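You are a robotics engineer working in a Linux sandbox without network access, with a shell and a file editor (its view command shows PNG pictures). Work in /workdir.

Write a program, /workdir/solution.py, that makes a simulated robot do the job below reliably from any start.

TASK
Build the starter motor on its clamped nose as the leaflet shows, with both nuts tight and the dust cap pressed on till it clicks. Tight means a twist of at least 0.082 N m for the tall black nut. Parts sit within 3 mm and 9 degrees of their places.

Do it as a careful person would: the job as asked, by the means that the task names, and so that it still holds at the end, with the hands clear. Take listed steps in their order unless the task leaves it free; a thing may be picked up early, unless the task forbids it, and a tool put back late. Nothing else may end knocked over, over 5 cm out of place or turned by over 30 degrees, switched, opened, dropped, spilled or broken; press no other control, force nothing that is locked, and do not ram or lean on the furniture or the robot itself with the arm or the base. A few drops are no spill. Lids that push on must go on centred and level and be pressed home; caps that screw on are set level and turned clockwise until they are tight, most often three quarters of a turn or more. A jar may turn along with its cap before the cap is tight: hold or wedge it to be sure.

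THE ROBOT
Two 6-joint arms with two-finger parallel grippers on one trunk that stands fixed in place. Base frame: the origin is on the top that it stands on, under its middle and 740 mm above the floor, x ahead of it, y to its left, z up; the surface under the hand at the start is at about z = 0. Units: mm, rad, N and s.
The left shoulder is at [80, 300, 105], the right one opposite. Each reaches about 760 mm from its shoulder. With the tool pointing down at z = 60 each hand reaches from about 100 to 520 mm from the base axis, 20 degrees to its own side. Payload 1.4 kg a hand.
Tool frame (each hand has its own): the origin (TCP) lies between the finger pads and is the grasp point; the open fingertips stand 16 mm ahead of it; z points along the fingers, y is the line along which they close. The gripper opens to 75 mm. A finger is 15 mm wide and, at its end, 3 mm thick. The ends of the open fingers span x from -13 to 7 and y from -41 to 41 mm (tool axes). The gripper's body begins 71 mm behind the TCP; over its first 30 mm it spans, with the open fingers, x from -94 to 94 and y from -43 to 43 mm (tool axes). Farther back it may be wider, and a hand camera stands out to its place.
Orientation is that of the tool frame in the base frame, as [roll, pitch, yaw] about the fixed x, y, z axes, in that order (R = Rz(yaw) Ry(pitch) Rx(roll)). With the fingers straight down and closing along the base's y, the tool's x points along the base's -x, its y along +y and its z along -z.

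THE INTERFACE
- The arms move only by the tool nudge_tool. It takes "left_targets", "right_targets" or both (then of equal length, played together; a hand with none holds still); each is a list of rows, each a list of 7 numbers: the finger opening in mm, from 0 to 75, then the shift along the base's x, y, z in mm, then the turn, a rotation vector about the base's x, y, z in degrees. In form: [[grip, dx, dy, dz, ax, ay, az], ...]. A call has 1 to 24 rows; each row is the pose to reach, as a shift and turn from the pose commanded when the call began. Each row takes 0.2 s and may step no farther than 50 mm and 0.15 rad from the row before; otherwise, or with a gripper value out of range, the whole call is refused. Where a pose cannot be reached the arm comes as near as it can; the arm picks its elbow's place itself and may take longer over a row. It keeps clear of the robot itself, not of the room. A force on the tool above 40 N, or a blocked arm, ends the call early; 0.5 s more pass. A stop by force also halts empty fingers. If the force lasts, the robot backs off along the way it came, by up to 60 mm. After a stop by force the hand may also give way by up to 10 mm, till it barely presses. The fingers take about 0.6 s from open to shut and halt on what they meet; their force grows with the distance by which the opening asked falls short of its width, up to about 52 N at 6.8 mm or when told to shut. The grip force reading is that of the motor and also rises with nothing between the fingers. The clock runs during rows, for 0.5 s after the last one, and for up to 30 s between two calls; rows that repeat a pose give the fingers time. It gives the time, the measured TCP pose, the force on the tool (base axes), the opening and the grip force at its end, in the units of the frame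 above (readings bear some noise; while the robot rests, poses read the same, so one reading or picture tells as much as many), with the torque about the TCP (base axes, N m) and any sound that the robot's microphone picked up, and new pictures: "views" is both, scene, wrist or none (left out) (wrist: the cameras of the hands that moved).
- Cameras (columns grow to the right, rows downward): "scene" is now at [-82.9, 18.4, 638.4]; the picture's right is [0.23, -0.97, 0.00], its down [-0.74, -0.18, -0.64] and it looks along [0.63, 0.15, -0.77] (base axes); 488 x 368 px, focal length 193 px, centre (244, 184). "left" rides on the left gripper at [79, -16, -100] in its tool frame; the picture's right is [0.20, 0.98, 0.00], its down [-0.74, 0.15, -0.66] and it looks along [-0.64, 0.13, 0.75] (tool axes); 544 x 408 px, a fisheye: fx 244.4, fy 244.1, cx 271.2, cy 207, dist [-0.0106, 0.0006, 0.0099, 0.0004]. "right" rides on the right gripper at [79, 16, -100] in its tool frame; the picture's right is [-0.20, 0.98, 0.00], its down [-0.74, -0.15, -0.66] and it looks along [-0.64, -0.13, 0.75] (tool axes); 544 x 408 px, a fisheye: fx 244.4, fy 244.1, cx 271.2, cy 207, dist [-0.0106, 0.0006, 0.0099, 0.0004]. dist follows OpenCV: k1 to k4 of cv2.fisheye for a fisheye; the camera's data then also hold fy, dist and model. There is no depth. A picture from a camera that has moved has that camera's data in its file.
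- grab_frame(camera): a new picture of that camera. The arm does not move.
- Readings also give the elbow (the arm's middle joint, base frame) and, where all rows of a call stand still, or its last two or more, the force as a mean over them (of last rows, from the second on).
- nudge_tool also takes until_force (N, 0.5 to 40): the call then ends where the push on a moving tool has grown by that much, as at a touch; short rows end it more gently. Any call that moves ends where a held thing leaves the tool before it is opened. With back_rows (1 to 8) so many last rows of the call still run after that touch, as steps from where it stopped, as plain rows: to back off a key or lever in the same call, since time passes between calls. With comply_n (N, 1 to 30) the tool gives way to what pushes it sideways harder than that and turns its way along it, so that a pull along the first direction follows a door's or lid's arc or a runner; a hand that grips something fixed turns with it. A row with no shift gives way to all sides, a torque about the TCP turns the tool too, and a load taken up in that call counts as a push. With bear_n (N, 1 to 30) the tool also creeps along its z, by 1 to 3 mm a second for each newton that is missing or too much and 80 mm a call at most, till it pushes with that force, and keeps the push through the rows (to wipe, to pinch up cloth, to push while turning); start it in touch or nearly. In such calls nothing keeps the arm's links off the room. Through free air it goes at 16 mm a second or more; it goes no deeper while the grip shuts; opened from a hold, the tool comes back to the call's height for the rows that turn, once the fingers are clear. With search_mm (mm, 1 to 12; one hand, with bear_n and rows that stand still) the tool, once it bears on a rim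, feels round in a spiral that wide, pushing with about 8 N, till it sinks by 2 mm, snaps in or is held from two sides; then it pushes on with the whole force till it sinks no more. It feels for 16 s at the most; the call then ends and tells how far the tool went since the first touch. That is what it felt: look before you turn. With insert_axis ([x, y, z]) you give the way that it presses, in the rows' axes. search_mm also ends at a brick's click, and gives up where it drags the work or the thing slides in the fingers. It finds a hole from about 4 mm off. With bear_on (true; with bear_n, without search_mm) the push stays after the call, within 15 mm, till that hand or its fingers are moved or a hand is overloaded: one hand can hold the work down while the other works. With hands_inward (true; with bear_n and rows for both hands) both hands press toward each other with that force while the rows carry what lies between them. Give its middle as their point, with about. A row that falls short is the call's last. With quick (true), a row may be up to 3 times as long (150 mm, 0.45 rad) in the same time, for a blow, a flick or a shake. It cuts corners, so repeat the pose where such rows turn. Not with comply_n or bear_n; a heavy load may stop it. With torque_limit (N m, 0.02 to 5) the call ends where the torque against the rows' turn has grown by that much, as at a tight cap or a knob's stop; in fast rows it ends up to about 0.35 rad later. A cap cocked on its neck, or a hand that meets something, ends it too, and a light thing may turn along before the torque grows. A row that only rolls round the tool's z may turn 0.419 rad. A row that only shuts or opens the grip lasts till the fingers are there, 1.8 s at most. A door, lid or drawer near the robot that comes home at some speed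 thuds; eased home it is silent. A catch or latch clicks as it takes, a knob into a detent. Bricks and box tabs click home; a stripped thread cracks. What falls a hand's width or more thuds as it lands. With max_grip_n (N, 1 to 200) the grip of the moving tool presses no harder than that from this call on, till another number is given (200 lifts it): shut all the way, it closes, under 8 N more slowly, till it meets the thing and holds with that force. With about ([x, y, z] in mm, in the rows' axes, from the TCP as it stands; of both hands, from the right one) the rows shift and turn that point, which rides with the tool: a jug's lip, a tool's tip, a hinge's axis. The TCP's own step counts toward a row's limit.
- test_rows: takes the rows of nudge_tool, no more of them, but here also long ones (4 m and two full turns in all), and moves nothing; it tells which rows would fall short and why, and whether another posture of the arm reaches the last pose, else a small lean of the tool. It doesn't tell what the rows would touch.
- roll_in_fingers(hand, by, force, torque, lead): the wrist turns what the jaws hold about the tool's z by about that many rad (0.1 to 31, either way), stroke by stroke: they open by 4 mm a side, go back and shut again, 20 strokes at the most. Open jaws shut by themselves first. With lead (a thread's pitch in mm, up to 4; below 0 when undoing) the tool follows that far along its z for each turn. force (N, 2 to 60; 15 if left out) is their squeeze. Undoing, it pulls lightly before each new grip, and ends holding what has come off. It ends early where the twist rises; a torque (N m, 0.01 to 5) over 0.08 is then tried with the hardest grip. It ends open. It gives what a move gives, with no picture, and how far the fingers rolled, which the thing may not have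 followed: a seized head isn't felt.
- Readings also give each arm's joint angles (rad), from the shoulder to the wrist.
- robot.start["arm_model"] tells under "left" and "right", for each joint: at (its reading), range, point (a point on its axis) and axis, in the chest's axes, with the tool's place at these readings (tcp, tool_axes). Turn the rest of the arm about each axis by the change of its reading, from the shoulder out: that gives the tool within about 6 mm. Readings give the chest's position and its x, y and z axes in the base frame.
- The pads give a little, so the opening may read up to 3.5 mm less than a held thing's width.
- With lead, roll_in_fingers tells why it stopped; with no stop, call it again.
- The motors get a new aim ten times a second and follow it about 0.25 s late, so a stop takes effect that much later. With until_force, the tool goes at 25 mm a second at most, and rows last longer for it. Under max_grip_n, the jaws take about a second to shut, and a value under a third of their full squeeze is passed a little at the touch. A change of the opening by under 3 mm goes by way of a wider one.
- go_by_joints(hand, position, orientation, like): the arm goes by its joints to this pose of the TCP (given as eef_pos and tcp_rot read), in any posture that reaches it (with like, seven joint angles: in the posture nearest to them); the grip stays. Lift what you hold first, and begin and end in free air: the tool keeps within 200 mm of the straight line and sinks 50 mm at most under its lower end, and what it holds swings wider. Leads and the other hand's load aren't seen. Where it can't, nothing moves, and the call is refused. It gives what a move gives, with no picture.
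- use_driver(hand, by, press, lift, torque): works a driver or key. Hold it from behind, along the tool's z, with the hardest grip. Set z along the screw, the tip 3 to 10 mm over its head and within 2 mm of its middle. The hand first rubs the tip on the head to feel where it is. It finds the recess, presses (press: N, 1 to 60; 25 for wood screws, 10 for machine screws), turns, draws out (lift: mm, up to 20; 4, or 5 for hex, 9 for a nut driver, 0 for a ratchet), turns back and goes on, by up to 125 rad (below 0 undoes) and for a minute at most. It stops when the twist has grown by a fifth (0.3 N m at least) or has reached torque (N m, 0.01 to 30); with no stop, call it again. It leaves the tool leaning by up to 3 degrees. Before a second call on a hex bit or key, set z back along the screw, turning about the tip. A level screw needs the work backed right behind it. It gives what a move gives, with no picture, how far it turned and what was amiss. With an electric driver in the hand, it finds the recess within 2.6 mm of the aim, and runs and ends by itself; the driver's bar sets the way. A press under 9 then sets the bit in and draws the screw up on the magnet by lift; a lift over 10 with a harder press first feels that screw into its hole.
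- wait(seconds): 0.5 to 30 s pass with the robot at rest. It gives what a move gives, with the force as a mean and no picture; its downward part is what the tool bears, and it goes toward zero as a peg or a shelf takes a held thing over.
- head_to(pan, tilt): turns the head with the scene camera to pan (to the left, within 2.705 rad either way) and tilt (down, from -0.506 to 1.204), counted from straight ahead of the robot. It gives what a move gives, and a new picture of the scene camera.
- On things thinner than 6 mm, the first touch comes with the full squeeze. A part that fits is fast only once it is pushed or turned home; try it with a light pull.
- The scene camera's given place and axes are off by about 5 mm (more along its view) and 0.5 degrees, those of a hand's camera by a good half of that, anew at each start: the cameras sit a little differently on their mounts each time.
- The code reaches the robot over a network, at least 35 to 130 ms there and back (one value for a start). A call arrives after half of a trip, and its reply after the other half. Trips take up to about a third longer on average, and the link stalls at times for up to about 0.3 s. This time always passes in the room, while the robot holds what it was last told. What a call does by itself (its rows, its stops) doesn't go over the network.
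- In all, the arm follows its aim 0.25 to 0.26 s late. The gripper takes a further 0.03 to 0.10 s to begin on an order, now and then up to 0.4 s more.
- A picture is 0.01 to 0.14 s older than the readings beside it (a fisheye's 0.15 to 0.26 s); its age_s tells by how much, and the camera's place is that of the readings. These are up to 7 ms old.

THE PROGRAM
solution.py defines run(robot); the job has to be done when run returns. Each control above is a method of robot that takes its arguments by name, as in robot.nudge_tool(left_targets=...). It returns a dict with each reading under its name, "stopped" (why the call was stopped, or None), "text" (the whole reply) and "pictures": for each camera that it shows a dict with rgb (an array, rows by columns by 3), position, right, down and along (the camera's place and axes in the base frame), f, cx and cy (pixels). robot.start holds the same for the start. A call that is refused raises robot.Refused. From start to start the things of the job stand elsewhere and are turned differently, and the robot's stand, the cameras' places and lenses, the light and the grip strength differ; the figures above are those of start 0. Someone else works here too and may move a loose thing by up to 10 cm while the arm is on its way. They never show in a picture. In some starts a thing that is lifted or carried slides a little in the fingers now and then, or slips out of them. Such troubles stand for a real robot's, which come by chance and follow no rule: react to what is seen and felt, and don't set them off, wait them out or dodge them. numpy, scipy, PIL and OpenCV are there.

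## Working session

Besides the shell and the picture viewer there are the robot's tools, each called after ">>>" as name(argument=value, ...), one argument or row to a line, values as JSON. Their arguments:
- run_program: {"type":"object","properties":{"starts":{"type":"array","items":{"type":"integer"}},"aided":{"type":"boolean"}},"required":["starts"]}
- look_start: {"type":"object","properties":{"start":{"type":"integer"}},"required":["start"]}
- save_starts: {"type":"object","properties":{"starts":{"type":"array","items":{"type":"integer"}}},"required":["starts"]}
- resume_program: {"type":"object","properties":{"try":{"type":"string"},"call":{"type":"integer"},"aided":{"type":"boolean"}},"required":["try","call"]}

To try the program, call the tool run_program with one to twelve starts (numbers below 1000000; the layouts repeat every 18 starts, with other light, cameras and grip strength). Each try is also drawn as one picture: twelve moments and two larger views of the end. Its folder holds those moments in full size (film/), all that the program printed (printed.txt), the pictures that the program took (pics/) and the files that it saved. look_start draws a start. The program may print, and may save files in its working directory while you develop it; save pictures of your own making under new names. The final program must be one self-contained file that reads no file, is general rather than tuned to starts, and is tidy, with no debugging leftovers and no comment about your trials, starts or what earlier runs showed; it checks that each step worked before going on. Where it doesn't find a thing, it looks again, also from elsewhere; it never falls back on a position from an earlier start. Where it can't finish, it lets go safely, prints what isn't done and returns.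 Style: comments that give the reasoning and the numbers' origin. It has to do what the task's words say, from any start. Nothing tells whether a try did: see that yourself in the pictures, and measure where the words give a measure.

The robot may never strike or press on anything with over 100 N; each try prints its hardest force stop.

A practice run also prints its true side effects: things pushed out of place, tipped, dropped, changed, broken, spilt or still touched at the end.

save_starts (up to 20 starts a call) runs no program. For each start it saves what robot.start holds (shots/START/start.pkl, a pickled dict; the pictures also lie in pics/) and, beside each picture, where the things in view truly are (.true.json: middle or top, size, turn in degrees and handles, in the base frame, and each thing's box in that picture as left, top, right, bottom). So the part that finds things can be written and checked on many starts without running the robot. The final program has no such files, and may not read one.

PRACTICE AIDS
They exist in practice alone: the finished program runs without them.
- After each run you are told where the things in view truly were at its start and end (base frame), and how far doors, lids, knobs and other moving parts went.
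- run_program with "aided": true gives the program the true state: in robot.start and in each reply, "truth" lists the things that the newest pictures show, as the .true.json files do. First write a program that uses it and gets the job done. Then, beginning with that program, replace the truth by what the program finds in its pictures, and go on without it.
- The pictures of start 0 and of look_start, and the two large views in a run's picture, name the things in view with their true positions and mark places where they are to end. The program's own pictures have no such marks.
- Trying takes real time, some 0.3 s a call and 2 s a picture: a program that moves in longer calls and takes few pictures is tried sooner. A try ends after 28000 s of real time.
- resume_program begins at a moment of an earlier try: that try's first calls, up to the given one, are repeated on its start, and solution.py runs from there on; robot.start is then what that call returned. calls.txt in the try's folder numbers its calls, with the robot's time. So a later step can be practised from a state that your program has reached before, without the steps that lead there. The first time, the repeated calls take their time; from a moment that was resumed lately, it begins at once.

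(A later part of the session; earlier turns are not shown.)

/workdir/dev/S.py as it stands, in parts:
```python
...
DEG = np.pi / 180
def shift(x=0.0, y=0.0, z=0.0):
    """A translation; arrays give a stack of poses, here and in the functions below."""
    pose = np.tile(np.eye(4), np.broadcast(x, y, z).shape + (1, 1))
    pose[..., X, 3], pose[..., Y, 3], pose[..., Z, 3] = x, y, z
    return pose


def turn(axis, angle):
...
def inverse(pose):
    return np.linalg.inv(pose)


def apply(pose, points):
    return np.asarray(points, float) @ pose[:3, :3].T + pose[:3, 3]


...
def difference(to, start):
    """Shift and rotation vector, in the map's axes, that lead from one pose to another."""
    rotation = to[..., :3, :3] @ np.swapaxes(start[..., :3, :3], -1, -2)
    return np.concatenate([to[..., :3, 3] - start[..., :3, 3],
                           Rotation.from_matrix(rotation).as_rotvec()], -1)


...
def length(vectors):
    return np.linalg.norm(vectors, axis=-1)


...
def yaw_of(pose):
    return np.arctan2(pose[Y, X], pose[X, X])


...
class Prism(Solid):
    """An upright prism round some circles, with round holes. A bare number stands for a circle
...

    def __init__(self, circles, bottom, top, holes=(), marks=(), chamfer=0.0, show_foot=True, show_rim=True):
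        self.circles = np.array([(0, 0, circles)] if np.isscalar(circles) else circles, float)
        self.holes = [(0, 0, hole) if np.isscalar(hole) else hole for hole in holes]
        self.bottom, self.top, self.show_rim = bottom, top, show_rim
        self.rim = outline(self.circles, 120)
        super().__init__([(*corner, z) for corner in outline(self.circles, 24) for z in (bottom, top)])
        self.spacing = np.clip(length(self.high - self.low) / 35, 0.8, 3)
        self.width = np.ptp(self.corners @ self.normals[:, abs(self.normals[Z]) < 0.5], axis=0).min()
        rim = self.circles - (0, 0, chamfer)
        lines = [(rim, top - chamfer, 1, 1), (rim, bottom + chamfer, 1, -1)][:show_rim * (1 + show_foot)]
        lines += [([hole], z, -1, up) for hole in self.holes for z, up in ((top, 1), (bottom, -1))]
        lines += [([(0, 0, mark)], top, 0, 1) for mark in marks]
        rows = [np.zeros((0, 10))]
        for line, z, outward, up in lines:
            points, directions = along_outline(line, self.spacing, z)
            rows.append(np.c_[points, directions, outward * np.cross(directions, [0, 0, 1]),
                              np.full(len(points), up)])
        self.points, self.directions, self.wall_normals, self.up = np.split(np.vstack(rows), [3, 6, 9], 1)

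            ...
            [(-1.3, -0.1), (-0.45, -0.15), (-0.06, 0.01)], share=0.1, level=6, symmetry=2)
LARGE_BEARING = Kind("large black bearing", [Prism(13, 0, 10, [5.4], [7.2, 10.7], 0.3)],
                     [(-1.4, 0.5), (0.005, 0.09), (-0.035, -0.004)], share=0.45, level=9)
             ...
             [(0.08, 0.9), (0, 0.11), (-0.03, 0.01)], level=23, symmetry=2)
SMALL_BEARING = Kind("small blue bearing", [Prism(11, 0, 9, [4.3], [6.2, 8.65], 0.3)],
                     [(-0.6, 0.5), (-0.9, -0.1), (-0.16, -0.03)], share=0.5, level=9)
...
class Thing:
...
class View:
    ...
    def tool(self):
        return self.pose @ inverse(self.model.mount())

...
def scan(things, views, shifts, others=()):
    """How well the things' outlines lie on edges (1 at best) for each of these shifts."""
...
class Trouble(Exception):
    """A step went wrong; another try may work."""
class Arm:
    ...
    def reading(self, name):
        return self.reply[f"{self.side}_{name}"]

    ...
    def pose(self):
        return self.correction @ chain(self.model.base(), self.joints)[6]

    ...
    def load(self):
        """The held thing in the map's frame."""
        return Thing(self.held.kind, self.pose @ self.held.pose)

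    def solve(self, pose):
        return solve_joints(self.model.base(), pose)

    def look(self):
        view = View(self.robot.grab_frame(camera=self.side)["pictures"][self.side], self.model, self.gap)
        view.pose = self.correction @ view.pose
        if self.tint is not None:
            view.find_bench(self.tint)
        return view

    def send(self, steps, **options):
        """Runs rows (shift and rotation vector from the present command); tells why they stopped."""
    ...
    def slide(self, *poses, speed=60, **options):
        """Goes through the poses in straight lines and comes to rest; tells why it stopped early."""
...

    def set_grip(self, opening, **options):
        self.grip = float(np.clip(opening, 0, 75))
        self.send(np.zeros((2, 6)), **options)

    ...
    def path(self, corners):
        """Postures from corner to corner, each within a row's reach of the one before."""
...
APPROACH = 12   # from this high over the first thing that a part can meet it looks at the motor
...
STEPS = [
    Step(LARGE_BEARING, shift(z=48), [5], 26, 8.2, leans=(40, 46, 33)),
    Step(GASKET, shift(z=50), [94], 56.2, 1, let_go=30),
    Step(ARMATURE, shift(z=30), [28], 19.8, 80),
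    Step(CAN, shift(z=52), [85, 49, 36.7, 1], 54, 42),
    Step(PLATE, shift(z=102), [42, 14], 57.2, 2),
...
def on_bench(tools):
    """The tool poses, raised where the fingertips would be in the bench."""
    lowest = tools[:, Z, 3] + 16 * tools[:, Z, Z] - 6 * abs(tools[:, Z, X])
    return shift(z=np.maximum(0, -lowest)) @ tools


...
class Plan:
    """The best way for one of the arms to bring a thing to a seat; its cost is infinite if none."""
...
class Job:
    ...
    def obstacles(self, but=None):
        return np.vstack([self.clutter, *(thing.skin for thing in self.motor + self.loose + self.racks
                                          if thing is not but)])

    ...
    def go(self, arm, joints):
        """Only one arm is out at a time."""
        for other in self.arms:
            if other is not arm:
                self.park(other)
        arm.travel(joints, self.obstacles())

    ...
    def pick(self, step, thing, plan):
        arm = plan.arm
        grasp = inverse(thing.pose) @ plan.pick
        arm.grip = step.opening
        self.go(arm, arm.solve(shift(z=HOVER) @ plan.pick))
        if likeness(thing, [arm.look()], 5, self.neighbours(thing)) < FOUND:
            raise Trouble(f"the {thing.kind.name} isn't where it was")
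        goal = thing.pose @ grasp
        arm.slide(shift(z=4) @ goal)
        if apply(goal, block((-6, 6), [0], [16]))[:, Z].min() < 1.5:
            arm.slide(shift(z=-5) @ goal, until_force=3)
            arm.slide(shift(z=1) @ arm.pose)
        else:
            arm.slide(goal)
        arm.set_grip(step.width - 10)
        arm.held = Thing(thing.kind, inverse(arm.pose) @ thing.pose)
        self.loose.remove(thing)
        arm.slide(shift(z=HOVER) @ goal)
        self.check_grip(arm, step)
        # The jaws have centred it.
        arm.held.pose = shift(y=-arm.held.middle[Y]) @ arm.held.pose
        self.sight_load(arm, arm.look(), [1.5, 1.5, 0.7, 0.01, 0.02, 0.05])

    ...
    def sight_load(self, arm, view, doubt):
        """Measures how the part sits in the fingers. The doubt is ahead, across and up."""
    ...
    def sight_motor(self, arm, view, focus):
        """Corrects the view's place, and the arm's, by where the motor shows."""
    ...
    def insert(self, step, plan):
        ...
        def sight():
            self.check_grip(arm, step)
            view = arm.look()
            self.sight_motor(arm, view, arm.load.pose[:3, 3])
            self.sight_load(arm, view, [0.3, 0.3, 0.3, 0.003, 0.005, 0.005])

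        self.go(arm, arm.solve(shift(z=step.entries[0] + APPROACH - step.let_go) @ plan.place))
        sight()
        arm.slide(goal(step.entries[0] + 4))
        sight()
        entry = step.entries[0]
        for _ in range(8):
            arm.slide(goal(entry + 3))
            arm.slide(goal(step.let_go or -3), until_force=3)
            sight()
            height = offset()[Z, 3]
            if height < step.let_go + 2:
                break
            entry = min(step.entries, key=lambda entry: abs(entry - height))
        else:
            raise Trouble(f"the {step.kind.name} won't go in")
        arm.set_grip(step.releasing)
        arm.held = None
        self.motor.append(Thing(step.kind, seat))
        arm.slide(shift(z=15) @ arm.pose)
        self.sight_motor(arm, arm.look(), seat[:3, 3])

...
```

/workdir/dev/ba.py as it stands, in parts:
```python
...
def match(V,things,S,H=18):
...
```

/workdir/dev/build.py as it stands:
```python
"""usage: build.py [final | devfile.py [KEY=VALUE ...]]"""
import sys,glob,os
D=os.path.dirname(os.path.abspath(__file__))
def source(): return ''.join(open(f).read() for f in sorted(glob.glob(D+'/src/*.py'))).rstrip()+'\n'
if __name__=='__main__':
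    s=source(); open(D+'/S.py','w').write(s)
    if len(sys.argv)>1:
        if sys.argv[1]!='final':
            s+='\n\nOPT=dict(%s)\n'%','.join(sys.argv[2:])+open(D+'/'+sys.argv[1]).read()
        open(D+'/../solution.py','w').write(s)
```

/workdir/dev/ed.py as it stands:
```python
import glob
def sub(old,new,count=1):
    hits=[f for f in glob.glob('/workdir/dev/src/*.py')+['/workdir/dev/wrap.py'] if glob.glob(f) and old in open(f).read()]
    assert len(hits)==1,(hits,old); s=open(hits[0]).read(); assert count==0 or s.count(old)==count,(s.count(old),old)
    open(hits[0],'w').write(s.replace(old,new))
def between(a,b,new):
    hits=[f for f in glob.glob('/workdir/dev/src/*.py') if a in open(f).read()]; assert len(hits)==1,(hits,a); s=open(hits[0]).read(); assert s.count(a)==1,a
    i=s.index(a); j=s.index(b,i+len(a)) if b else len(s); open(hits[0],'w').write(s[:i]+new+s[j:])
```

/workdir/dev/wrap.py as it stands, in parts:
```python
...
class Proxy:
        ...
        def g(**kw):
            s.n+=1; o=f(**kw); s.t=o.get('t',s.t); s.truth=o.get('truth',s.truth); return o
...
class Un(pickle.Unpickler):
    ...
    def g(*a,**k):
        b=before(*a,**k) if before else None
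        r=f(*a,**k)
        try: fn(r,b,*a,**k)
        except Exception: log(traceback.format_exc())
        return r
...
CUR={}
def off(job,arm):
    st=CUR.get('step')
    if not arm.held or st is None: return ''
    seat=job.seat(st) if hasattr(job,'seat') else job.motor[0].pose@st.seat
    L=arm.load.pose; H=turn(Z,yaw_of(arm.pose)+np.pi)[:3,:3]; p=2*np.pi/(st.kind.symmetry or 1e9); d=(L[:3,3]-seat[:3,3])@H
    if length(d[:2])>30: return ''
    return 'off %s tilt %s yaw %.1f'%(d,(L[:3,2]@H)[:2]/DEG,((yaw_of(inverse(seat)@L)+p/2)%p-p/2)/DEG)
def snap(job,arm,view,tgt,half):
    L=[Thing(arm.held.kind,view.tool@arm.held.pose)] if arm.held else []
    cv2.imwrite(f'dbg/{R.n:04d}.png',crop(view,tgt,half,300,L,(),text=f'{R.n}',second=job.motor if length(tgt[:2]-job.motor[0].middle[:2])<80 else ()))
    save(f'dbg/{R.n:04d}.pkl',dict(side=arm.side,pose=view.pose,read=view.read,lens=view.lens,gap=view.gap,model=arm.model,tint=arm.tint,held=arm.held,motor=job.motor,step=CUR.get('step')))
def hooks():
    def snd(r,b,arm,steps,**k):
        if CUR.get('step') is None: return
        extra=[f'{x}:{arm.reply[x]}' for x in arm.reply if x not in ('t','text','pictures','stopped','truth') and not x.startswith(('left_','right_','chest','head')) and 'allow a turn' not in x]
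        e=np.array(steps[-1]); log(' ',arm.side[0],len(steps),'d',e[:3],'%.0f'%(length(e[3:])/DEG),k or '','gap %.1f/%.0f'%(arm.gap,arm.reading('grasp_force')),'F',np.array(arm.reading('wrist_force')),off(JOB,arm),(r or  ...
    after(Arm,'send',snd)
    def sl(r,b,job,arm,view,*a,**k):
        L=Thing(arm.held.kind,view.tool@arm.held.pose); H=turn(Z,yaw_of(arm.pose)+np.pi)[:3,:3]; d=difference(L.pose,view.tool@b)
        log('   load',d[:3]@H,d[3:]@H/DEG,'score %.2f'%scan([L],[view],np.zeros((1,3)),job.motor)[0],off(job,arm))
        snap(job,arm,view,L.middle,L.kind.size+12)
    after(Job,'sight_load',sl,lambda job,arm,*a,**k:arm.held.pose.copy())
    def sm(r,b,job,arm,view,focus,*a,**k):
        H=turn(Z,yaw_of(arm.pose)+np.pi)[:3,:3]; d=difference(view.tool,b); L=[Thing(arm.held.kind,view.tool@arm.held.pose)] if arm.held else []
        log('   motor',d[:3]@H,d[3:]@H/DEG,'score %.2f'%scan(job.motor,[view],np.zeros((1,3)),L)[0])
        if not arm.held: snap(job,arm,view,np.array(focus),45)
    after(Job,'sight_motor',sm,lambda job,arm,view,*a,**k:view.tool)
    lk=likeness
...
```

```bash
cd /workdir/dev; cut -c1-190 ../runs/007_start0/log.txt | sed 's/in row \([0-9]*\) .*changed.*/touch r\1/' | head -64; cat > m.py <<'E'
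"""m.py run n1 n2 ... : montage of dbg crops (or a-b range)"""
import sys,cv2,glob,os,numpy as np
d=glob.glob(f'/workdir/runs/{sys.argv[1]}*')[0]; fs=sorted(glob.glob(d+'/dbg/*.png')); sel=[]
for a in sys.argv[2:]:
    lo,hi=(a.split('-')*2)[:2] if '-' not in a else a.split('-'); sel+=[f for f in fs if int(lo)<=int(os.path.basename(f)[:4])<=int(hi)]
ims=[cv2.imread(f) for f in sel][:12]; n=min(4,len(ims)); ims+=[0*ims[0]]*(-len(ims)%n)
cv2.imwrite('/workdir/tmp/a.png',np.vstack([np.hstack(ims[i:i+n]) for i in range(0,len(ims),n)]))
E
python m.py 007 0-86
```

```text
[56 82] STEP 0 large black bearing cpu 20
[57 104]   r 19 d [-138.2  438.3 -145.6] 73  gap 37.9/0 F [1.6 1.0 1.7]  
[58 104]    like large black bearing [150.8  49.7   5.0] [-0.9  1.8  0.0] 0 score 0.55
[59 106]   r 5 d [  1.9   7.0 -26.0] 1  gap 37.9/0 F [-1.3  0.0  2.3]  
[60 107]   r 3 d [-1.0 -1.5 -4.7] 0  gap 37.9/0 F [ 0.0 -1.1  2.0]  
[61 108]   r 2 d [0.0 0.0 0.0] 0  gap 24.7/45 F [-0.5 -0.8  0.9]  
[62 110]   r 5 d [ 0.1 -1.1 30.5] 0  gap 24.7/45 F [-0.1  0.8 -2.1]  
[63 110]    load [1.4 0.5 0.7] [0.0 0.6 0.0] score 0.30 
[64 114]   r 16 d [201.4 -10.7  40.9] 74  gap 24.7/45 F [ 0.3 -0.1  1.3] off [-0.3  1.7 19.4] tilt [0.8 0.3] yaw 0.0 
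[65 114]    motor [-1.5 -0.4  0.6] [-0.0  0.1 -0.1] score 0.49
[65 114]    load [ 0.0 -0.1  0.0] [-0.0 -0.0 -0.0] score 0.33 off [-1.6  1.2 19.1] tilt [0.8 0.4] yaw 0.0
[66 115]   r 3 d [  1.2  -1.2 -10.3] 1  gap 24.7/45 F [1.9 5.0 0.4] off [ 0.0 -0.9  7.6] tilt [ 0.1 -0.0] yaw 0.0 
[67 115]    motor [-0.5  0.3  0.4] [-0.0 -0.0 -0.1] score 0.45
[67 115]    load [-0.0 -0.0 -0.0] [-0.0 -0.0  0.0] score 0.34 off [-0.3 -1.0  7.2] tilt [0.1 0.0] yaw 0.0
[68 116]   r 3 d [0.3 1.0 0.8] 0  gap 24.7/45 F [-0.5 -2.6 -0.8] off [ 0.2 -0.3  7.9] tilt [ 0.2 -0.1] yaw -0.0 
[69 118]   r 3 d [ -0.3   0.5 -10.9] 0 {'until_force': 3} gap 24.7/45 F [-0.1  0.2 -0.5] off [-0.0  0.7  1.1] tilt [-0.3 -0.2] yaw -0.0 stopped in row 3 (right hand): the force on the tool c
[70 118]    motor [ 0.4 -1.1  1.7] [0.0 0.0 0.1] score 0.47
[70 118]    load [ 0.0 -0.0 -0.0] [-0.0 -0.0 -0.0] score 0.31 off [ 0.7 -0.2  1.6] tilt [-0.3 -0.2] yaw -0.0
[71 119]   r 2 d [0.0 0.0 0.0] 0  gap 28.6/0 F [ 0.2 -0.8  0.4] off [ 1.3 -0.7  2.6] tilt [-0.6 -0.1] yaw 0.0 
[72 120]   r 4 d [ 0.1 -0.2 15.0] 0  gap 29.8/0 F [-0.2  0.7 -3.1]  
[73 120]    motor [0.0 0.6 0.1] [0.0 0.1 0.0] score 0.49
[73 120] STEP 1 green starter gasket cpu 22
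[74 126]   r 23 d [-143.1 -372.9  197.1] 19  gap 29.8/0 F [ 0.0 -1.5  1.8]  
[75 132]   l 21 d [  81.7  -64.3 -233.2] 77  gap 67.9/0 F [ 3.2 -0.2  0.6]  
[76 132]    like green starter gasket [310.3 285.9  12.0] [-0.3  0.4  0.0] 0 score 0.51
[77 133]   l 5 d [ -0.1  -0.4 -28.9] 0  gap 67.9/0 F [0.1 0.7 1.3]  
[78 134]   l 3 d [-0.3  1.4 -2.9] 0  gap 67.9/0 F [ 0.2 -0.2  1.7]  
[79 136]   l 2 d [0.0 0.0 0.0] 0  gap 54.7/45 F [-2.4 -1.3  0.6]  
[80 137]   l 5 d [ 0.3  0.0 30.7] 0  gap 54.7/44 F [-0.2 -0.8 -1.6]  
[81 137]    load [ 0.4  0.4 -0.5] [-0.6  0.2 -0.4] score 0.63 
[82 142]   l 16 d [  52.9 -246.9  117.3] 37  gap 54.7/44 F [ 5.0 -2.2  2.7] off [ -0.0  -0.7 106.7] tilt [-0.3  0.5] yaw -1.4 
[83 142]    motor [-1.8 -0.1  0.9] [0.1 0.1 0.2] score 0.48
[83 142]    load [-0.0  0.0 -0.1] [-0.1  0.0  0.0] score 0.60 off [ -1.7  -1.6 107.6] tilt [-0.1  0.4] yaw -1.1
[84 143]   l 3 d [ 1.4 -1.7 -9.7] 1  gap 54.7/44 F [ 4.9 -2.6  1.5] off [ 0.1 -0.2 97.3] tilt [0.0 0.3] yaw 0.1 
[85 143]    motor [-0.6  1.1  0.0] [-0.0 -0.0  0.1] score 0.49
[85 143]    load [ 0.0  0.0 -0.0] [-0.1  0.0  0.0] score 0.59 off [-0.5  0.4 97.3] tilt [0.1 0.4] yaw 0.2
[86 144]   l 3 d [-0.5 -0.5 -0.4] 0  gap 54.7/45 F [-3.6  3.0 -2.1] off [ 0.9  0.8 99.0] tilt [-0.2 -0.4] yaw 0.1 
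[87 145]   l 8 d [ -1.2   0.5 -68.9] 0 {'until_force': 3} gap 54.7/44 F [-3.7  2.9 -3.1] off [ 0.9  0.8 99.0] tilt [-0.2 -0.4] yaw 0.0 stopped in row 1 (left hand): the force on the tool cha
[88 145]    motor [0.0 0.7 0.3] [ 0.0 -0.0  0.1] score 0.49
[88 145]    load [ 0.0  0.0 -0.0] [-0.0 -0.0 -0.0] score 0.59 off [ 0.9  0.8 99.5] tilt [-0.2 -0.4] yaw 0.1
[89 147]   l 3 d [-0.8  0.8 -2.3] 0  gap 54.7/45 F [-0.7 -0.6  1.3] off [-0.5  0.5 97.6] tilt [ 0.0 -0.1] yaw 0.2 
[90 148]   l 8 d [ -1.0  -0.8 -67.5] 0 {'until_force': 3} gap 54.7/45 F [-1.9  1.6 -2.9] off [-1.1  0.4 93.0] tilt [0.3 0.1] yaw 0.3 stopped in row 1 (left hand): the force on the tool chang
[91 148]    motor [ 0.3  0.3 -0.1] [-0.1 -0.0 -0.2] score 0.48
[91 148]    load [ 0.1  0.0 -0.1] [-0.0  0.1  0.0] score 0.59 off [-0.5 -0.4 93.0] tilt [0.3 0.2] yaw 0.1
[92 149]   l 3 d [ 0.3 -0.4  3.9] 0  gap 54.7/44 F [-1.8  1.6 -1.3] off [ 0.6  0.2 97.0] tilt [ 0.1 -0.2] yaw 0.0 
[93 150]   l 8 d [ -0.6   0.3 -67.0] 0 {'until_force': 3} gap 54.7/44 F [-3.4  2.6 -2.8] off [ 0.8  0.1 96.2] tilt [-0.0 -0.2] yaw -0.1 stopped in row 1 (left hand): the force on the tool ch
[94 150]    motor [-0.7  1.4 -0.3] [ 0.0 -0.0  0.1] score 0.48
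[94 150]    load [ 0.0 -0.0 -0.0] [-0.0 -0.0  0.0] score 0.60 off [ 0.4  0.5 96.1] tilt [-0.1 -0.2] yaw 0.1
[95 152]   l 3 d [-0.4  0.4  1.0] 0  gap 54.7/45 F [ 0.4 -0.4 -0.9] off [ 1.0 -0.0 96.7] tilt [-0.1 -0.2] yaw 0.2 
[96 153]   l 8 d [ -0.5   0.6 -66.6] 0 {'until_force': 3} gap 54.7/44 F [-3.6  4.2 -2.7] off [ 1.0 -0.0 96.8] tilt [-0.2 -0.4] yaw 0.1 stopped in row 1 (left hand): the force on the tool cha
[97 153]    motor [-0.5  1.2  0.0] [-0.1 -0.0  0.1] score 0.49
[97 153]    load [ 0.0  0.0 -0.0] [-0.0 -0.0  0.0] score 0.61 off [ 0.5  0.3 97.0] tilt [-0.2 -0.3] yaw 0.2
[98 154]   l 3 d [-0.3  0.5  0.1] 0  gap 54.7/45 F [0.0 0.6 0.2] off [-0.9  0.1 97.3] tilt [0.1 0.1] yaw 0.2 
[99 155]   l 8 d [ -0.6  -1.2 -67.4] 0 {'until_force': 3} gap 54.7/44 F [-1.3  0.8 -2.1] off [-0.8 -0.4 96.5] tilt [0.2 0.1] yaw 0.2 stopped in row 1 (left hand): the force on the tool chang
[100 155]    motor [ 0.3  0.8 -0.3] [-0.1 -0.1 -0.1] score 0.47
[100 155]    load [-0.0 -0.0  0.0] [-0.0 -0.0  0.0] score 0.59 off [-0.4 -0.6 96.3] tilt [0.2 0.2] yaw 0.1
[101 157]   l 3 d [ 0.6 -0.4  0.6] 0  gap 54.7/45 F [-5.0  3.7 -2.6] off [ 0.2  0.3 98.2] tilt [-0.1  0.2] yaw -0.2 
[102 158]   l 8 d [ -0.8  -0.2 -68.2] 0 {'until_force': 3} gap 54.7/45 F [-3.9  2.2 -2.4] off [-0.8  0.3 97.3] tilt [0.1 0.2] yaw -0.1 stopped in row 1 (left hand): the force on the tool cha
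[103 158]    motor [0.6 0.2 0.2] [-0.0 -0.0 -0.0] score 0.48
[103 158]    load [-0.0  0.0  0.0] [-0.0 -0.1  0.0] score 0.60 off [-0.0 -0.1 97.6] tilt [-0.0  0.2] yaw -0.1
[104 159]   l 3 d [ 0.0 -0.0 -0.6] 0  gap 54.7/44 F [ 2.5 -1.8  1.9] off [ 0.7 -0.8 97.4] tilt [-0.0  0.2] yaw -0.2 
[105 160]   l 8 d [  0.2   0.3 -67.4] 0 {'until_force': 3} gap 54.7/45 F [-1.2  1.0 -2.8] off [ 0.4 -0.5 95.8] tilt [-0.0  0.2] yaw -0.1 stopped in row 1 (left hand): the force on the tool c
[106 160]    motor [-0.6  1.0 -0.5] [-0.1 -0.0 -0.0] score 0.48
[106 160]    load [-0.0  0.0 -0.0] [-0.0 -0.1  0.0] score 0.60 off [-0.5 -0.4 95.3] tilt [-0.0  0.2] yaw -0.1
```

View /workdir/tmp/a.png

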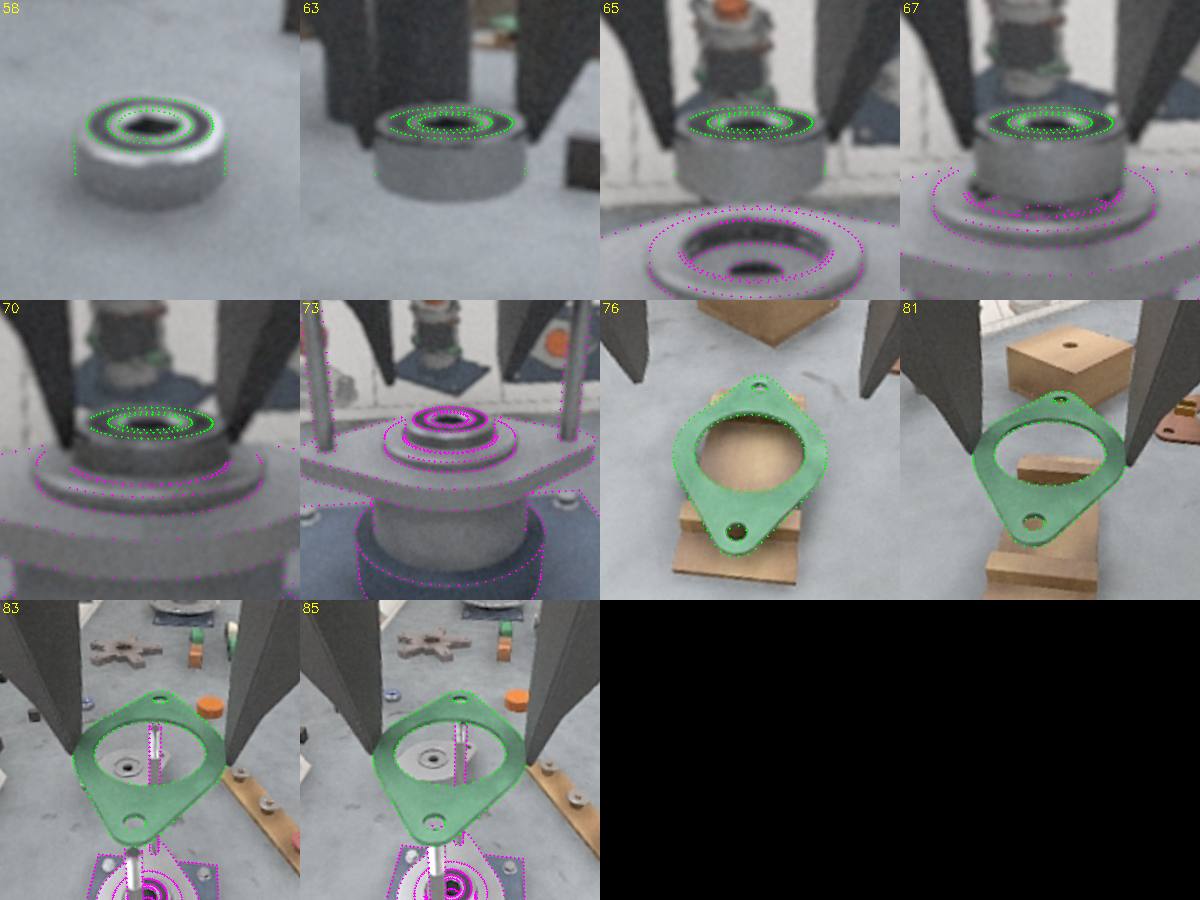

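```bash
cd /workdir/dev; python - <<'E'
from ed import *
sub("Prism(13, 0, 10, [5.4], [7.2, 10.7], 0.3)","Prism(12.85, 0.2, 9.9, [5.4], [7.2, 10.7])")
sub("Prism(11, 0, 9, [4.3], [6.2, 8.65], 0.3)","Prism(10.85, 0.2, 8.9, [4.3], [6.2, 8.65])")
sub("marks=(), chamfer=0.0, show_foot","marks=(), show_foot")
sub('''        rim = self.circles - (0, 0, chamfer)
        lines = [(rim, top - chamfer, 1, 1), (rim, bottom + chamfer, 1, -1)][:show_rim * (1 + show_foot)]
''','''        lines = [(self.circles, top, 1, 1), (self.circles, bottom, 1, -1)][:show_rim * (1 + show_foot)]
''')
sub("(r or '')[:70]","'TOUCH'+r[14:17] if r and 'changed by' in r else r or ''")
E
cat > x_lib.py <<'E'
def prep(i):
    global step,plan,arm,seat
    step=STEPS[i]; CUR['step']=step; seat=JOB.motor[0].pose@step.seat
    plan,thing=min(((Plan(JOB.arms,step,t,seat,JOB.obstacles(t)),t) for t in JOB.loose if t.kind is step.kind),key=lambda p:p[0].cost)
    arm=plan.arm; JOB.pick(step,thing,plan)
    JOB.go(arm,arm.solve(shift(z=step.entries[0]+APPROACH-step.let_go)@plan.place)); sight()
def offset(): return inverse(seat)@arm.load.pose
def goal(h,f=0,l=0):
    yaw=yaw_of(offset())
    if step.kind.symmetry: p=2*np.pi/step.kind.symmetry; yaw=p*round(yaw/p)
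    return shift(*apply(turn(Z,yaw_of(arm.pose)+np.pi),[f,l,0]))@seat@shift(z=h)@turn(Z,yaw)@inverse(arm.held.pose)
def sight(d=[0.3,0.3,0.3,0.003,0.02,0.005]):
    view=arm.look(); JOB.sight_motor(arm,view,arm.load.pose[:3,3]); JOB.sight_load(arm,view,d)
class quiet:
    def __enter__(s):
        global log
        s.l=log; log=lambda *a:None
    def __exit__(s,*a):
        global log
        log=s.l
def F(): return np.array(arm.reading('wrist_force'))
E
cat > x.py <<'E'
exec(open('/workdir/dev/x_lib.py').read())
with quiet(): prep(1)
rng=np.random.default_rng(0)
for k in range(16):
    with quiet():
        f,l=rng.uniform(-1.3,1.3,2)*(k>5)
        arm.slide(goal(99,f,l)); a=off(JOB,arm)[:22]
        arm.slide(goal(90.5,f,l),speed=25); b=off(JOB,arm)[:22]; sight()
    log(np.array([f,l]),a,b,off(JOB,arm),F())
for f,l in((2,0),(0,2),(-2,-1)):
    with quiet(): arm.slide(goal(99,f,l)); arm.slide(goal(96,f,l)); sight()
    log(off(JOB,arm))
    arm.send(np.zeros((3,6)),bear_n=4,search_mm=4,insert_axis=[0,0,-1]); sight()
E
python build.py wrap.py "resume=('007_start0',1)" "exp='x.py'"
```

```text
(no output)
```

>>> resume_program(
  try="007_start0",
  call=73,
)

```text
start 0: the program ran to its end; ended at 235 s after 73 calls; force stops 0; side effects: sm gasket is still touched; picture: runs/008_start0/film.png
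truly, at the start (base frame, mm): large black bearing middle [139.0, 47.0, 5.0], turned 107.0 degrees; green starter gasket middle [299.0, 285.0, 12.0], turned -53.0 degrees; starter armature middle [449.0, 260.0, 54.0], turned -116.0 degrees; black magnet can middle [179.0, 196.0, 25.0], turned -141.0 degrees; brown brush plate middle [285.0, 155.0, 5.0], turned -111.0 degrees; carbon brush middle [530.0, -155.0, 8.0], turned -92.0 degrees; carbon brush middle [506.0, -309.0, 8.0], turned -94.0 degrees; alloy end cover middle [383.0, -115.0, 14.0], turned 37.0 degrees; small blue bearing middle [459.0, -254.0, 5.0], turned 140.0 degrees; steel stud washer middle [258.0, -92.0, 15.0], turned -62.0 degrees; steel stud washer middle [278.0, -131.0, 15.0], turned -62.0 degrees; tall black nut middle [404.0, 111.0, 6.0], turned -113.0 degrees; tall black nut middle [594.0, -311.0, 6.0], turned -128.0 degrees; orange dust cap middle [303.0, -259.0, 7.0], turned -56.0 degrees; armature holder middle [378.0, 185.0, 16.0], turned -90.0 degrees; gasket rest middle [299.0, 285.0, 6.0], turned -53.0 degrees
truly, at the end (base frame, mm): large black bearing middle [348.0, 30.0, 53.0], turned 32.0 degrees; green starter gasket middle [348.0, 31.0, 81.0], turned -90.0 degrees; starter armature middle [449.0, 260.0, 54.0], turned -116.0 degrees; black magnet can middle [179.0, 196.0, 25.0], turned -141.0 degrees; brown brush plate middle [285.0, 155.0, 5.0], turned -111.0 degrees; carbon brush middle [530.0, -155.0, 8.0], turned -92.0 degrees; carbon brush middle [506.0, -309.0, 8.0], turned -94.0 degrees; carbon brush middle [201.0, 100.0, 8.0], turned -52.0 degrees; carbon brush middle [512.0, -218.0, 8.0], turned 7.0 degrees; red thrust washer middle [237.0, -53.0, 15.0],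 turned -62.0 degrees; alloy end cover middle [383.0, -115.0, 14.0], turned 37.0 degrees; small blue bearing middle [459.0, -254.0, 5.0], turned 140.0 degrees; steel stud washer middle [258.0, -92.0, 15.0], turned -62.0 degrees; tall black nut middle [404.0, 111.0, 6.0], turned -113.0 degrees; tall black nut middle [594.0, -311.0, 6.0], turned -128.0 degrees; orange dust cap middle [303.0, -259.0, 7.0], turned -56.0 degrees
```

```bash
cd /workdir/dev; cut -c1-330 ../runs/008*/log.txt
```

```text
[86 144] [ 0.0 -0.0] off [ 0.2 -0.7 97.7] t off [-0.7 -0.7 91.3] t off [-0.8 -0.1 91.0] tilt [-0.1  0.1] yaw 0.1 [ 4.2 -2.4  2.4]
[89 147] [-0.0 -0.0] off [  0.9   1.0 100.1 off [-0.6 -0.8 89.8] t off [-1.4 -0.3 90.0] tilt [0.3 0.3] yaw 0.1 [ 2.9 -1.0  1.5]
[92 150] [0.0 0.0] off [ 1.4  2.0 98.9] t off [-0.3 -0.7 90.6] t off [-0.3 -0.6 90.5] tilt [0.4 0.2] yaw 0.0 [ 2.4 -2.7  1.7]
[95 153] [0.0 0.0] off [-0.0  0.2 99.0] t off [-0.3 -0.4 91.9] t off [-0.2 -0.5 92.0] tilt [0.1 0.0] yaw 0.0 [ 2.2 -2.8  2.5]
[98 156] [0.0 0.0] off [-0.6  0.8 99.7] t off [-0.9  0.0 89.2] t off [-0.5 -0.6 89.3] tilt [0.0 0.2] yaw -0.1 [ 3.4 -2.4  2.7]
[101 159] [ 0.0 -0.0] off [ -0.0  -1.0 100.6 off [ 0.7 -1.3 88.7] t off [-0.0 -0.6 89.0] tilt [0.2 0.3] yaw -0.1 [-2.0  2.4 -0.7]
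[104 162] [ 0.9 -1.2] off [ 1.8 -0.7 98.9] t off [ 0.0 -0.9 93.6] t off [ 1.0 -1.4 93.8] tilt [ 0.1 -0.3] yaw 0.2 [ 2.1 -2.2  7.9]
[107 165] [ 0.6 -0.8] off [ 0.7  0.2 95.9] t off [-0.2 -0.3 91.7] t off [-0.5 -0.7 91.6] tilt [ 0.1 -0.3] yaw -0.1 [ 1.8 -1.2  1.8]
[110 168] [0.9 0.1] off [ 0.5 -0.8 99.2] t off [ 0.8 -1.0 90.3] t off [-0.0 -0.3 90.4] tilt [0.3 0.6] yaw -0.0 [-3.2  2.5 -1.7]
[113 170] [-0.5 -0.2] off [ 0.9  1.0 97.4] t off [-0.9 -0.7 90.6] t off [-0.6 -0.7 90.4] tilt [0.0 0.3] yaw -0.0 [ 4.0 -3.2  1.4]
[116 173] [-1.2 -1.0] off [ 0.1 -0.1 99.2] t off [-1.9 -1.5 93.6] t off [-1.2 -1.8 93.9] tilt [ 0.1 -0.3] yaw -0.1 [ 3.8 -3.0  8.5]
[119 176] [0.4 0.4] off [-0.6  0.8 96.4] t off [ 0.5  0.1 89.3] t off [-0.2 -0.2 88.6] tilt [0.4 0.1] yaw -0.1 [ 3.7 -3.9  1.4]
[122 179] [ 0.3 -0.3] off [ 0.7  0.8 99.0] t off [ 0.6 -1.4 93.3] t off [ 0.9 -0.8 93.9] tilt [ 0.0 -0.1] yaw -0.1 [ 0.9 -1.0  5.3]
[125 182] [1.3 1.3] off [ 2.1  1.1 97.5] t off [ 1.5  1.5 93.5] t off [ 2.3  0.6 94.0] tilt [0.0 0.0] yaw 0.2 [ 2.8 -2.6  9.6]
[128 185] [0.5 0.4] off [ 1.0  0.4 95.7] t off [-0.3 -0.9 91.0] t off [-1.2 -0.7 90.5] tilt [0.4 0.8] yaw 0.1 [ 2.4 -1.3  2.3]
[131 188] [ 0.5 -0.3] off [ 1.9  0.6 97.7] t off [-0.4 -1.2 90.5] t off [-1.2 -0.7 90.0] tilt [0.2 0.1] yaw -0.1 [ 4.5 -3.1  2.4]
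[134 190] off [ 2.7  0.6 97.8] tilt [0.1 0.0] yaw 0.1
[135 206]   l 3 d [0.0 0.0 0.0] 0 {'bear_n': 4, 'search_mm': 4, 'insert_axis': [0, 0, -1]} gap 54.5/44 F [ 1.6 -3.0  1.6] off [-2.7  0.7 41.5] tilt [-0.1 -0.0] yaw 0.2  the left tool went since the first touch:[0.1, 3.5, -52.6]
[136 206]    motor [ 0.9 -0.1  0.3] [-0.1 -0.0 -0.1] score 0.42
[136 206]    load [ 0.0  0.0 -0.0] [-0.0  0.5 -0.0] score 0.58 off [-1.9 -0.3 41.8] tilt [0.4 0.1] yaw 0.0
[139 209] off [-1.4  1.0 94.7] tilt [0.3 0.3] yaw 0.1
[140 222]   l 3 d [0.0 0.0 0.0] 0 {'bear_n': 4, 'search_mm': 4, 'insert_axis': [0, 0, -1]} gap 54.5/44 F [ 0.8 -1.4  0.0] off [-1.1  0.5 16.8] tilt [0.2 0.7] yaw 0.2 
[141 222]    motor [-0.1  0.6  0.2] [-0.0  0.0 -0.1] score 0.45
[141 222]    load [ 0.0 -0.0  0.0] [-0.0 -0.1 -0.0] score 0.53 off [-1.3  0.6 16.9] tilt [0.1 0.7] yaw 0.1
[144 226] off [-2.3 -0.4 96.6] tilt [0.0 0.2] yaw 0.0
[145 235]   l 3 d [0.0 0.0 0.0] 0 {'bear_n': 4, 'search_mm': 4, 'insert_axis': [0, 0, -1]} gap 54.5/44 F [ 2.2 -2.6  2.3] off [-1.8  0.2 30.8] tilt [-0.0 -0.4] yaw -0.1  the left tool went since the first touch:[0.4, -0.8, -62.8]
[146 235]    motor [-0.2  0.6  0.9] [ 0.0 -0.0  0.0] score 0.46
[146 235]    load [ 0.0 -0.0 -0.0] [-0.0  0.0  0.0] score 0.58 off [-1.8 -0.2 31.7] tilt [-0.0 -0.4] yaw -0.0
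[146 235] END cpu 5
```

```bash
cd /workdir/dev; python - <<'E'
from ed import *
sub('''    def set_grip(''','''    def reach(self, pose):
        """The joints stick and slip by a millimetre or two, so it may take a few goes."""
        for _ in range(5):
            self.slide(pose)
            if (abs(difference(pose, self.pose)[:3]) < (1.2, 1.2, 0.8)).all():
                break

    def set_grip(''')
between("        arm.slide(shift(z=4) @ goal)\n","        arm.set_grip(step.width - 10)",'''        arm.slide(shift(z=10) @ goal)
        arm.reach(goal)
''')
sub("np.maximum(0, -lowest)","np.maximum(0, -0.5 - lowest)")
between("        sight()\n        arm.slide(goal(step.entries[0] + 4))","        arm.set_grip(step.releasing)",'''        misses = 0
        while misses < 9:
            sight()
            height = offset()[Z, 3]
            entry = max((entry for entry in step.entries if height > entry - 1.2), default=None)
            if height < step.let_go + (2 if step.let_go else 0.8):
                break
            if entry is None:
                misses += 1
                arm.slide(goal(step.let_go or -3))
            elif height > entry + 7:
                arm.slide(goal(entry + 4))
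            else:
                if height < entry + 2:
                    misses += 1
                    arm.slide(goal(entry + 4))
                arm.slide(goal(entry - 4), speed=25)
        else:
            raise Trouble(f"the {step.kind.name} won't go in")
''')
sub("[85, 49, 36.7, 1]","[85, 36.7]")
sub("""    def sm(r,b,job,arm,view,focus,*a,**k):
        H=turn(Z,yaw_of(arm.pose)+np.pi)[:3,:3]; d=difference(view.tool,b); L=[Thing(arm.held.kind,view.tool@arm.held.pose)] if arm.held else []
        log('   motor',d[:3]@H,d[3:]@H/DEG,'score %.2f'%scan(job.motor,[view],np.zeros((1,3)),L)[0])
        if not arm.held: snap(job,arm,view,np.array(focus),45)
""","""    def sm(r,b,job,arm,view,focus,*a,**k):
        d=difference(view.tool,b); L=[Thing(arm.held.kind,view.tool@arm.held.pose)] if arm.held else []
        CUR['m']='motor %.1f s%.0f'%(length(d[:3]),100*scan(job.motor,[view],np.zeros((1,3)),L)[0])
        if not arm.held: snap(job,arm,view,np.array(focus),45); log('    ',CUR.pop('m'))
""")
sub("""log('   load',d[:3]@H,d[3:]@H/DEG,'score %.2f'%scan([L],[view],np.zeros((1,3)),job.motor)[0],off(job,arm))""","""log('    ',CUR.pop('m',''),'load',*([d[:3]@H,d[3:]@H/DEG] if length(d[:3])>.25 or length(d[3:])>.01 else []),'s%.0f'%(100*scan([L],[view],np.zeros((1,3)),job.motor)[0]),off(job,arm))""")
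sub("""'F',np.array(arm.reading('wrist_force')),off(JOB,arm),""","""'Fz%.0f'%arm.reading('wrist_force')[2],""")
sub("""'gap %.1f/%.0f'%(arm.gap,arm.reading('grasp_force'))""","""'g%.1f'%arm.gap""")
E
cat > l.py <<'E'
"""l.py run [from] [to] [-a]: compact log"""
import sys,glob,re
A=[a for a in sys.argv[1:] if a!='-a']; d=glob.glob(f'/workdir/runs/{A[0]}*')[0]; lo=int(A[1]) if len(A)>1 else 0; hi=int(A[2]) if len(A)>2 else 1e9; n=0
for l in open(d+'/log.txt'):
    m=re.match(r'\[(\d+) (\d+)\]',l)
    if m: n=int(m[1]); l=(m[1] if 'STEP' not in l else m[0])+l[m.end():]
    l=re.sub(r' +',' ',l).replace('[ ','[').rstrip().replace(' yaw 0.0','').replace(' yaw -0.0',''); l=re.sub(r'(?<![\d])(-?)0\.(\d)',r'\1.\2',l)
    if '-a' not in sys.argv and re.match(r'\d+ [lr] \d+ d .* g[\d.]+ Fz-?\d$',l) and '{' not in l: continue
    if lo<=n<=hi: print(l[:260])
E
python build.py wrap.py "resume=('007_start0',1)" stop=14
```

```text
(no output)
```

>>> resume_program(
  try="007_start0",
  call=73,
)

```text
start 0: the program ran to its end; ended at 196 s after 60 calls; force stops 0; side effects: sm armature is still touched; picture: runs/009_start0/film.png
truly, at the start (base frame, mm): large black bearing middle [139.0, 47.0, 5.0], turned 107.0 degrees; green starter gasket middle [299.0, 285.0, 12.0], turned -53.0 degrees; starter armature middle [449.0, 260.0, 54.0], turned -116.0 degrees; black magnet can middle [179.0, 196.0, 25.0], turned -141.0 degrees; brown brush plate middle [285.0, 155.0, 5.0], turned -111.0 degrees; carbon brush middle [530.0, -155.0, 8.0], turned -92.0 degrees; carbon brush middle [506.0, -309.0, 8.0], turned -94.0 degrees; alloy end cover middle [383.0, -115.0, 14.0], turned 37.0 degrees; small blue bearing middle [459.0, -254.0, 5.0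], turned 140.0 degrees; steel stud washer middle [258.0, -92.0, 15.0], turned -62.0 degrees; steel stud washer middle [278.0, -131.0, 15.0], turned -62.0 degrees; tall black nut middle [404.0, 111.0, 6.0], turned -113.0 degrees; tall black nut middle [594.0, -311.0, 6.0], turned -128.0 degrees; orange dust cap middle [303.0, -259.0, 7.0], turned -56.0 degrees; armature holder middle [378.0, 185.0, 16.0], turned -90.0 degrees; gasket rest middle [299.0, 285.0, 6.0], turned -53.0 degrees
truly, at the end (base frame, mm): large black bearing middle [348.0, 30.0, 53.0], turned 32.0 degrees; green starter gasket middle [348.0, 29.0, 51.0], turned -89.0 degrees; starter armature middle [345.0, 30.0, 111.0], turned -111.0 degrees; black magnet can middle [179.0, 196.0, 25.0], turned -141.0 degrees; brown brush plate middle [285.0, 155.0, 5.0], turned -111.0 degrees; carbon brush middle [530.0, -155.0, 8.0], turned -92.0 degrees; carbon brush middle [506.0, -309.0, 8.0], turned -94.0 degrees; carbon brush middle [512.0, -218.0, 8.0], turned 7.0 degrees; alloy end cover middle [383.0, -115.0, 14.0], turned 37.0 degrees; small blue bearing middle [459.0, -254.0, 5.0], turned 140.0 degrees; steel stud washer middle [278.0, -131.0, 15.0], turned -62.0 degrees; tall black nut middle [404.0, 111.0, 6.0], turned -113.0 degrees; tall black nut middle [594.0, -311.0, 6.0], turned -128.0 degrees; orange dust cap middle [303.0, -259.0, 7.0], turned -56.0 degrees; pegged washer holder middle [258.0, -92.0, 9.0], turned -62.0 degrees; armature holder middle [378.0, 185.0, 16.0], turned -90.0 degrees
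Traceback (most recent call last):
  File "solution.py", line 1438, in run
    for step in STEPS[i:]: JOB.do(step)
                           ~~~~~~^^^^^^
  File "solution.py", line 1379, in g
    r=f(*a,**k)
  File "solution.py", line 1330, in do
    self.insert(step, plan)
    ~~~~~~~~~~~^^^^^^^^^^^^
  File "solution.py", line 1318, in insert
    raise Trouble(f"the {step.kind.name} won't go in")
<run_path>.Trouble: the starter armature won't go in
```

```bash
cd /workdir/dev; python l.py 009
```

```text
[73 0] STEP 1 green starter gasket cpu 1
76 like green starter gasket [311.0 284.7 12.0] [.5 -.8 .0] 0 score .48
81 load [-.7 .5 -.7] [-.1 .0 -.0] s63
83 motor 1.9 s47 load s60 off [-3.3 -1.6 107.0] tilt [.2 .2] yaw -.3
85 motor 1.7 s47 load s61 off [-.4 1.0 98.3] tilt [-.2 -.2] yaw .2
87 motor .9 s46 load s61 off [-.6 -.5 89.4] tilt [-.0 -.0] yaw .1
89 motor 1.0 s47 load s57 off [-.7 -.6 29.8] tilt [.3 -.1] yaw .2
92 motor .8 s47
[92 150] STEP 2 starter armature cpu 3
95 like starter armature [459.1 261.2 53.5] [-1.0 .9 .0] 0 score .40
101 load [2.6 -.7 -.2] [-.6 -1.3 -.0] s50
103 motor 1.4 s50 load s43 off [2.3 -1.2 44.0] tilt [-1.3 .6]
105 motor .3 s51 load s38 off [-.1 3.2 32.5] tilt [.1 -.5]
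107 motor 1.2 s48 load s20 off [6.9 1.2 29.2] tilt [-1.3 -.2]
110 motor 1.1 s46 load s16 off [4.2 -.0 28.9] tilt [-.7 .3]
113 motor 1.2 s46 load s17 off [3.4 -.2 29.1] tilt [-.5 -.0]
115 l 4 d [-2.3 .5 -5.6] 0 g19.2 Fz10
116 motor .8 s45 load s17 off [3.6 -.4 29.0] tilt [-.7 .2]
118 l 4 d [-2.1 .3 -5.5] 1 g19.2 Fz13
119 motor .6 s46 load [.1 .2 .4] [.1 .1 -.0] s20 off [3.7 -.5 29.5] tilt [-.7 .2]
121 l 4 d [-2.9 .6 -6.1] 0 g19.2 Fz16
122 motor .8 s44 load [.1 .1 .2] [.1 .0 .0] s21 off [4.5 -.9 29.4] tilt [-1.0 .2]
124 l 4 d [-1.9 .2 -5.7] 1 g19.2 Fz18
125 motor 1.1 s45 load s19 off [4.6 -1.1 29.5] tilt [-1.1 .2]
126 l 3 d [-3.0 .8 2.8] 1 g19.2 Fz11
127 l 4 d [-3.2 .6 -5.6] 1 g19.2 Fz21
128 motor 2.6 s46 load s19 off [4.7 -1.1 29.3] tilt [-.8 .1]
129 l 3 d [-3.5 .9 3.0] 1 g19.2 Fz16
130 l 4 d [-3.0 1.0 -6.9] 1 g19.2 Fz22
131 motor 2.4 s42 load s21 off [3.1 -1.2 29.0] tilt [-.5 .2]
132 l 3 d [-2.3 .9 3.2] 1 g19.2 Fz18
133 l 4 d [-.6 1.8 -7.8] 1 g19.2 Fz24
133 Traceback (most recent call last):
 File "solution.py", line 1438, in run
 for step in STEPS[i:]: JOB.do(step)
 ~~~~~~^^^^^^
 File "solution.py", line 1379, in g
 r=f(*a,**k)
 File "solution.py", line 1330, in do
 self.insert(step, plan)
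 ~~~~~~~~~~~^^^^^^^^^^^^
 File "solution.py", line 1318, in insert
 raise Trouble(f"the {step.kind.name} won't go in")
<run_path>.Trouble: the starter armature won't go in

133 END cpu 6
```

```bash
cd /workdir/dev; python l.py 009 102 113 -a; python m.py 009 92-113 131
```

```text
102 l 11 d [-91.5 -223.3 47.9] 2 g19.2 Fz-6
103 motor 1.4 s50 load s43 off [2.3 -1.2 44.0] tilt [-1.3 .6]
104 l 3 d [-.4 .2 -11.5] 1 g19.2 Fz-3
105 motor .3 s51 load s38 off [-.1 3.2 32.5] tilt [.1 -.5]
106 l 4 d [.0 -2.5 -8.5] 0 g19.2 Fz3
107 motor 1.2 s48 load s20 off [6.9 1.2 29.2] tilt [-1.3 -.2]
108 l 3 d [-4.9 -.8 3.2] 1 g19.2 Fz-3
109 l 4 d [-.1 .7 -6.1] 0 g19.2 Fz6
110 motor 1.1 s46 load s16 off [4.2 -.0 28.9] tilt [-.7 .3]
111 l 3 d [-3.1 -.4 3.3] 1 g19.2 Fz-1
112 l 4 d [-2.3 .8 -5.3] 0 g19.2 Fz6
113 motor 1.2 s46 load s17 off [3.4 -.2 29.1] tilt [-.5 -.0]
```

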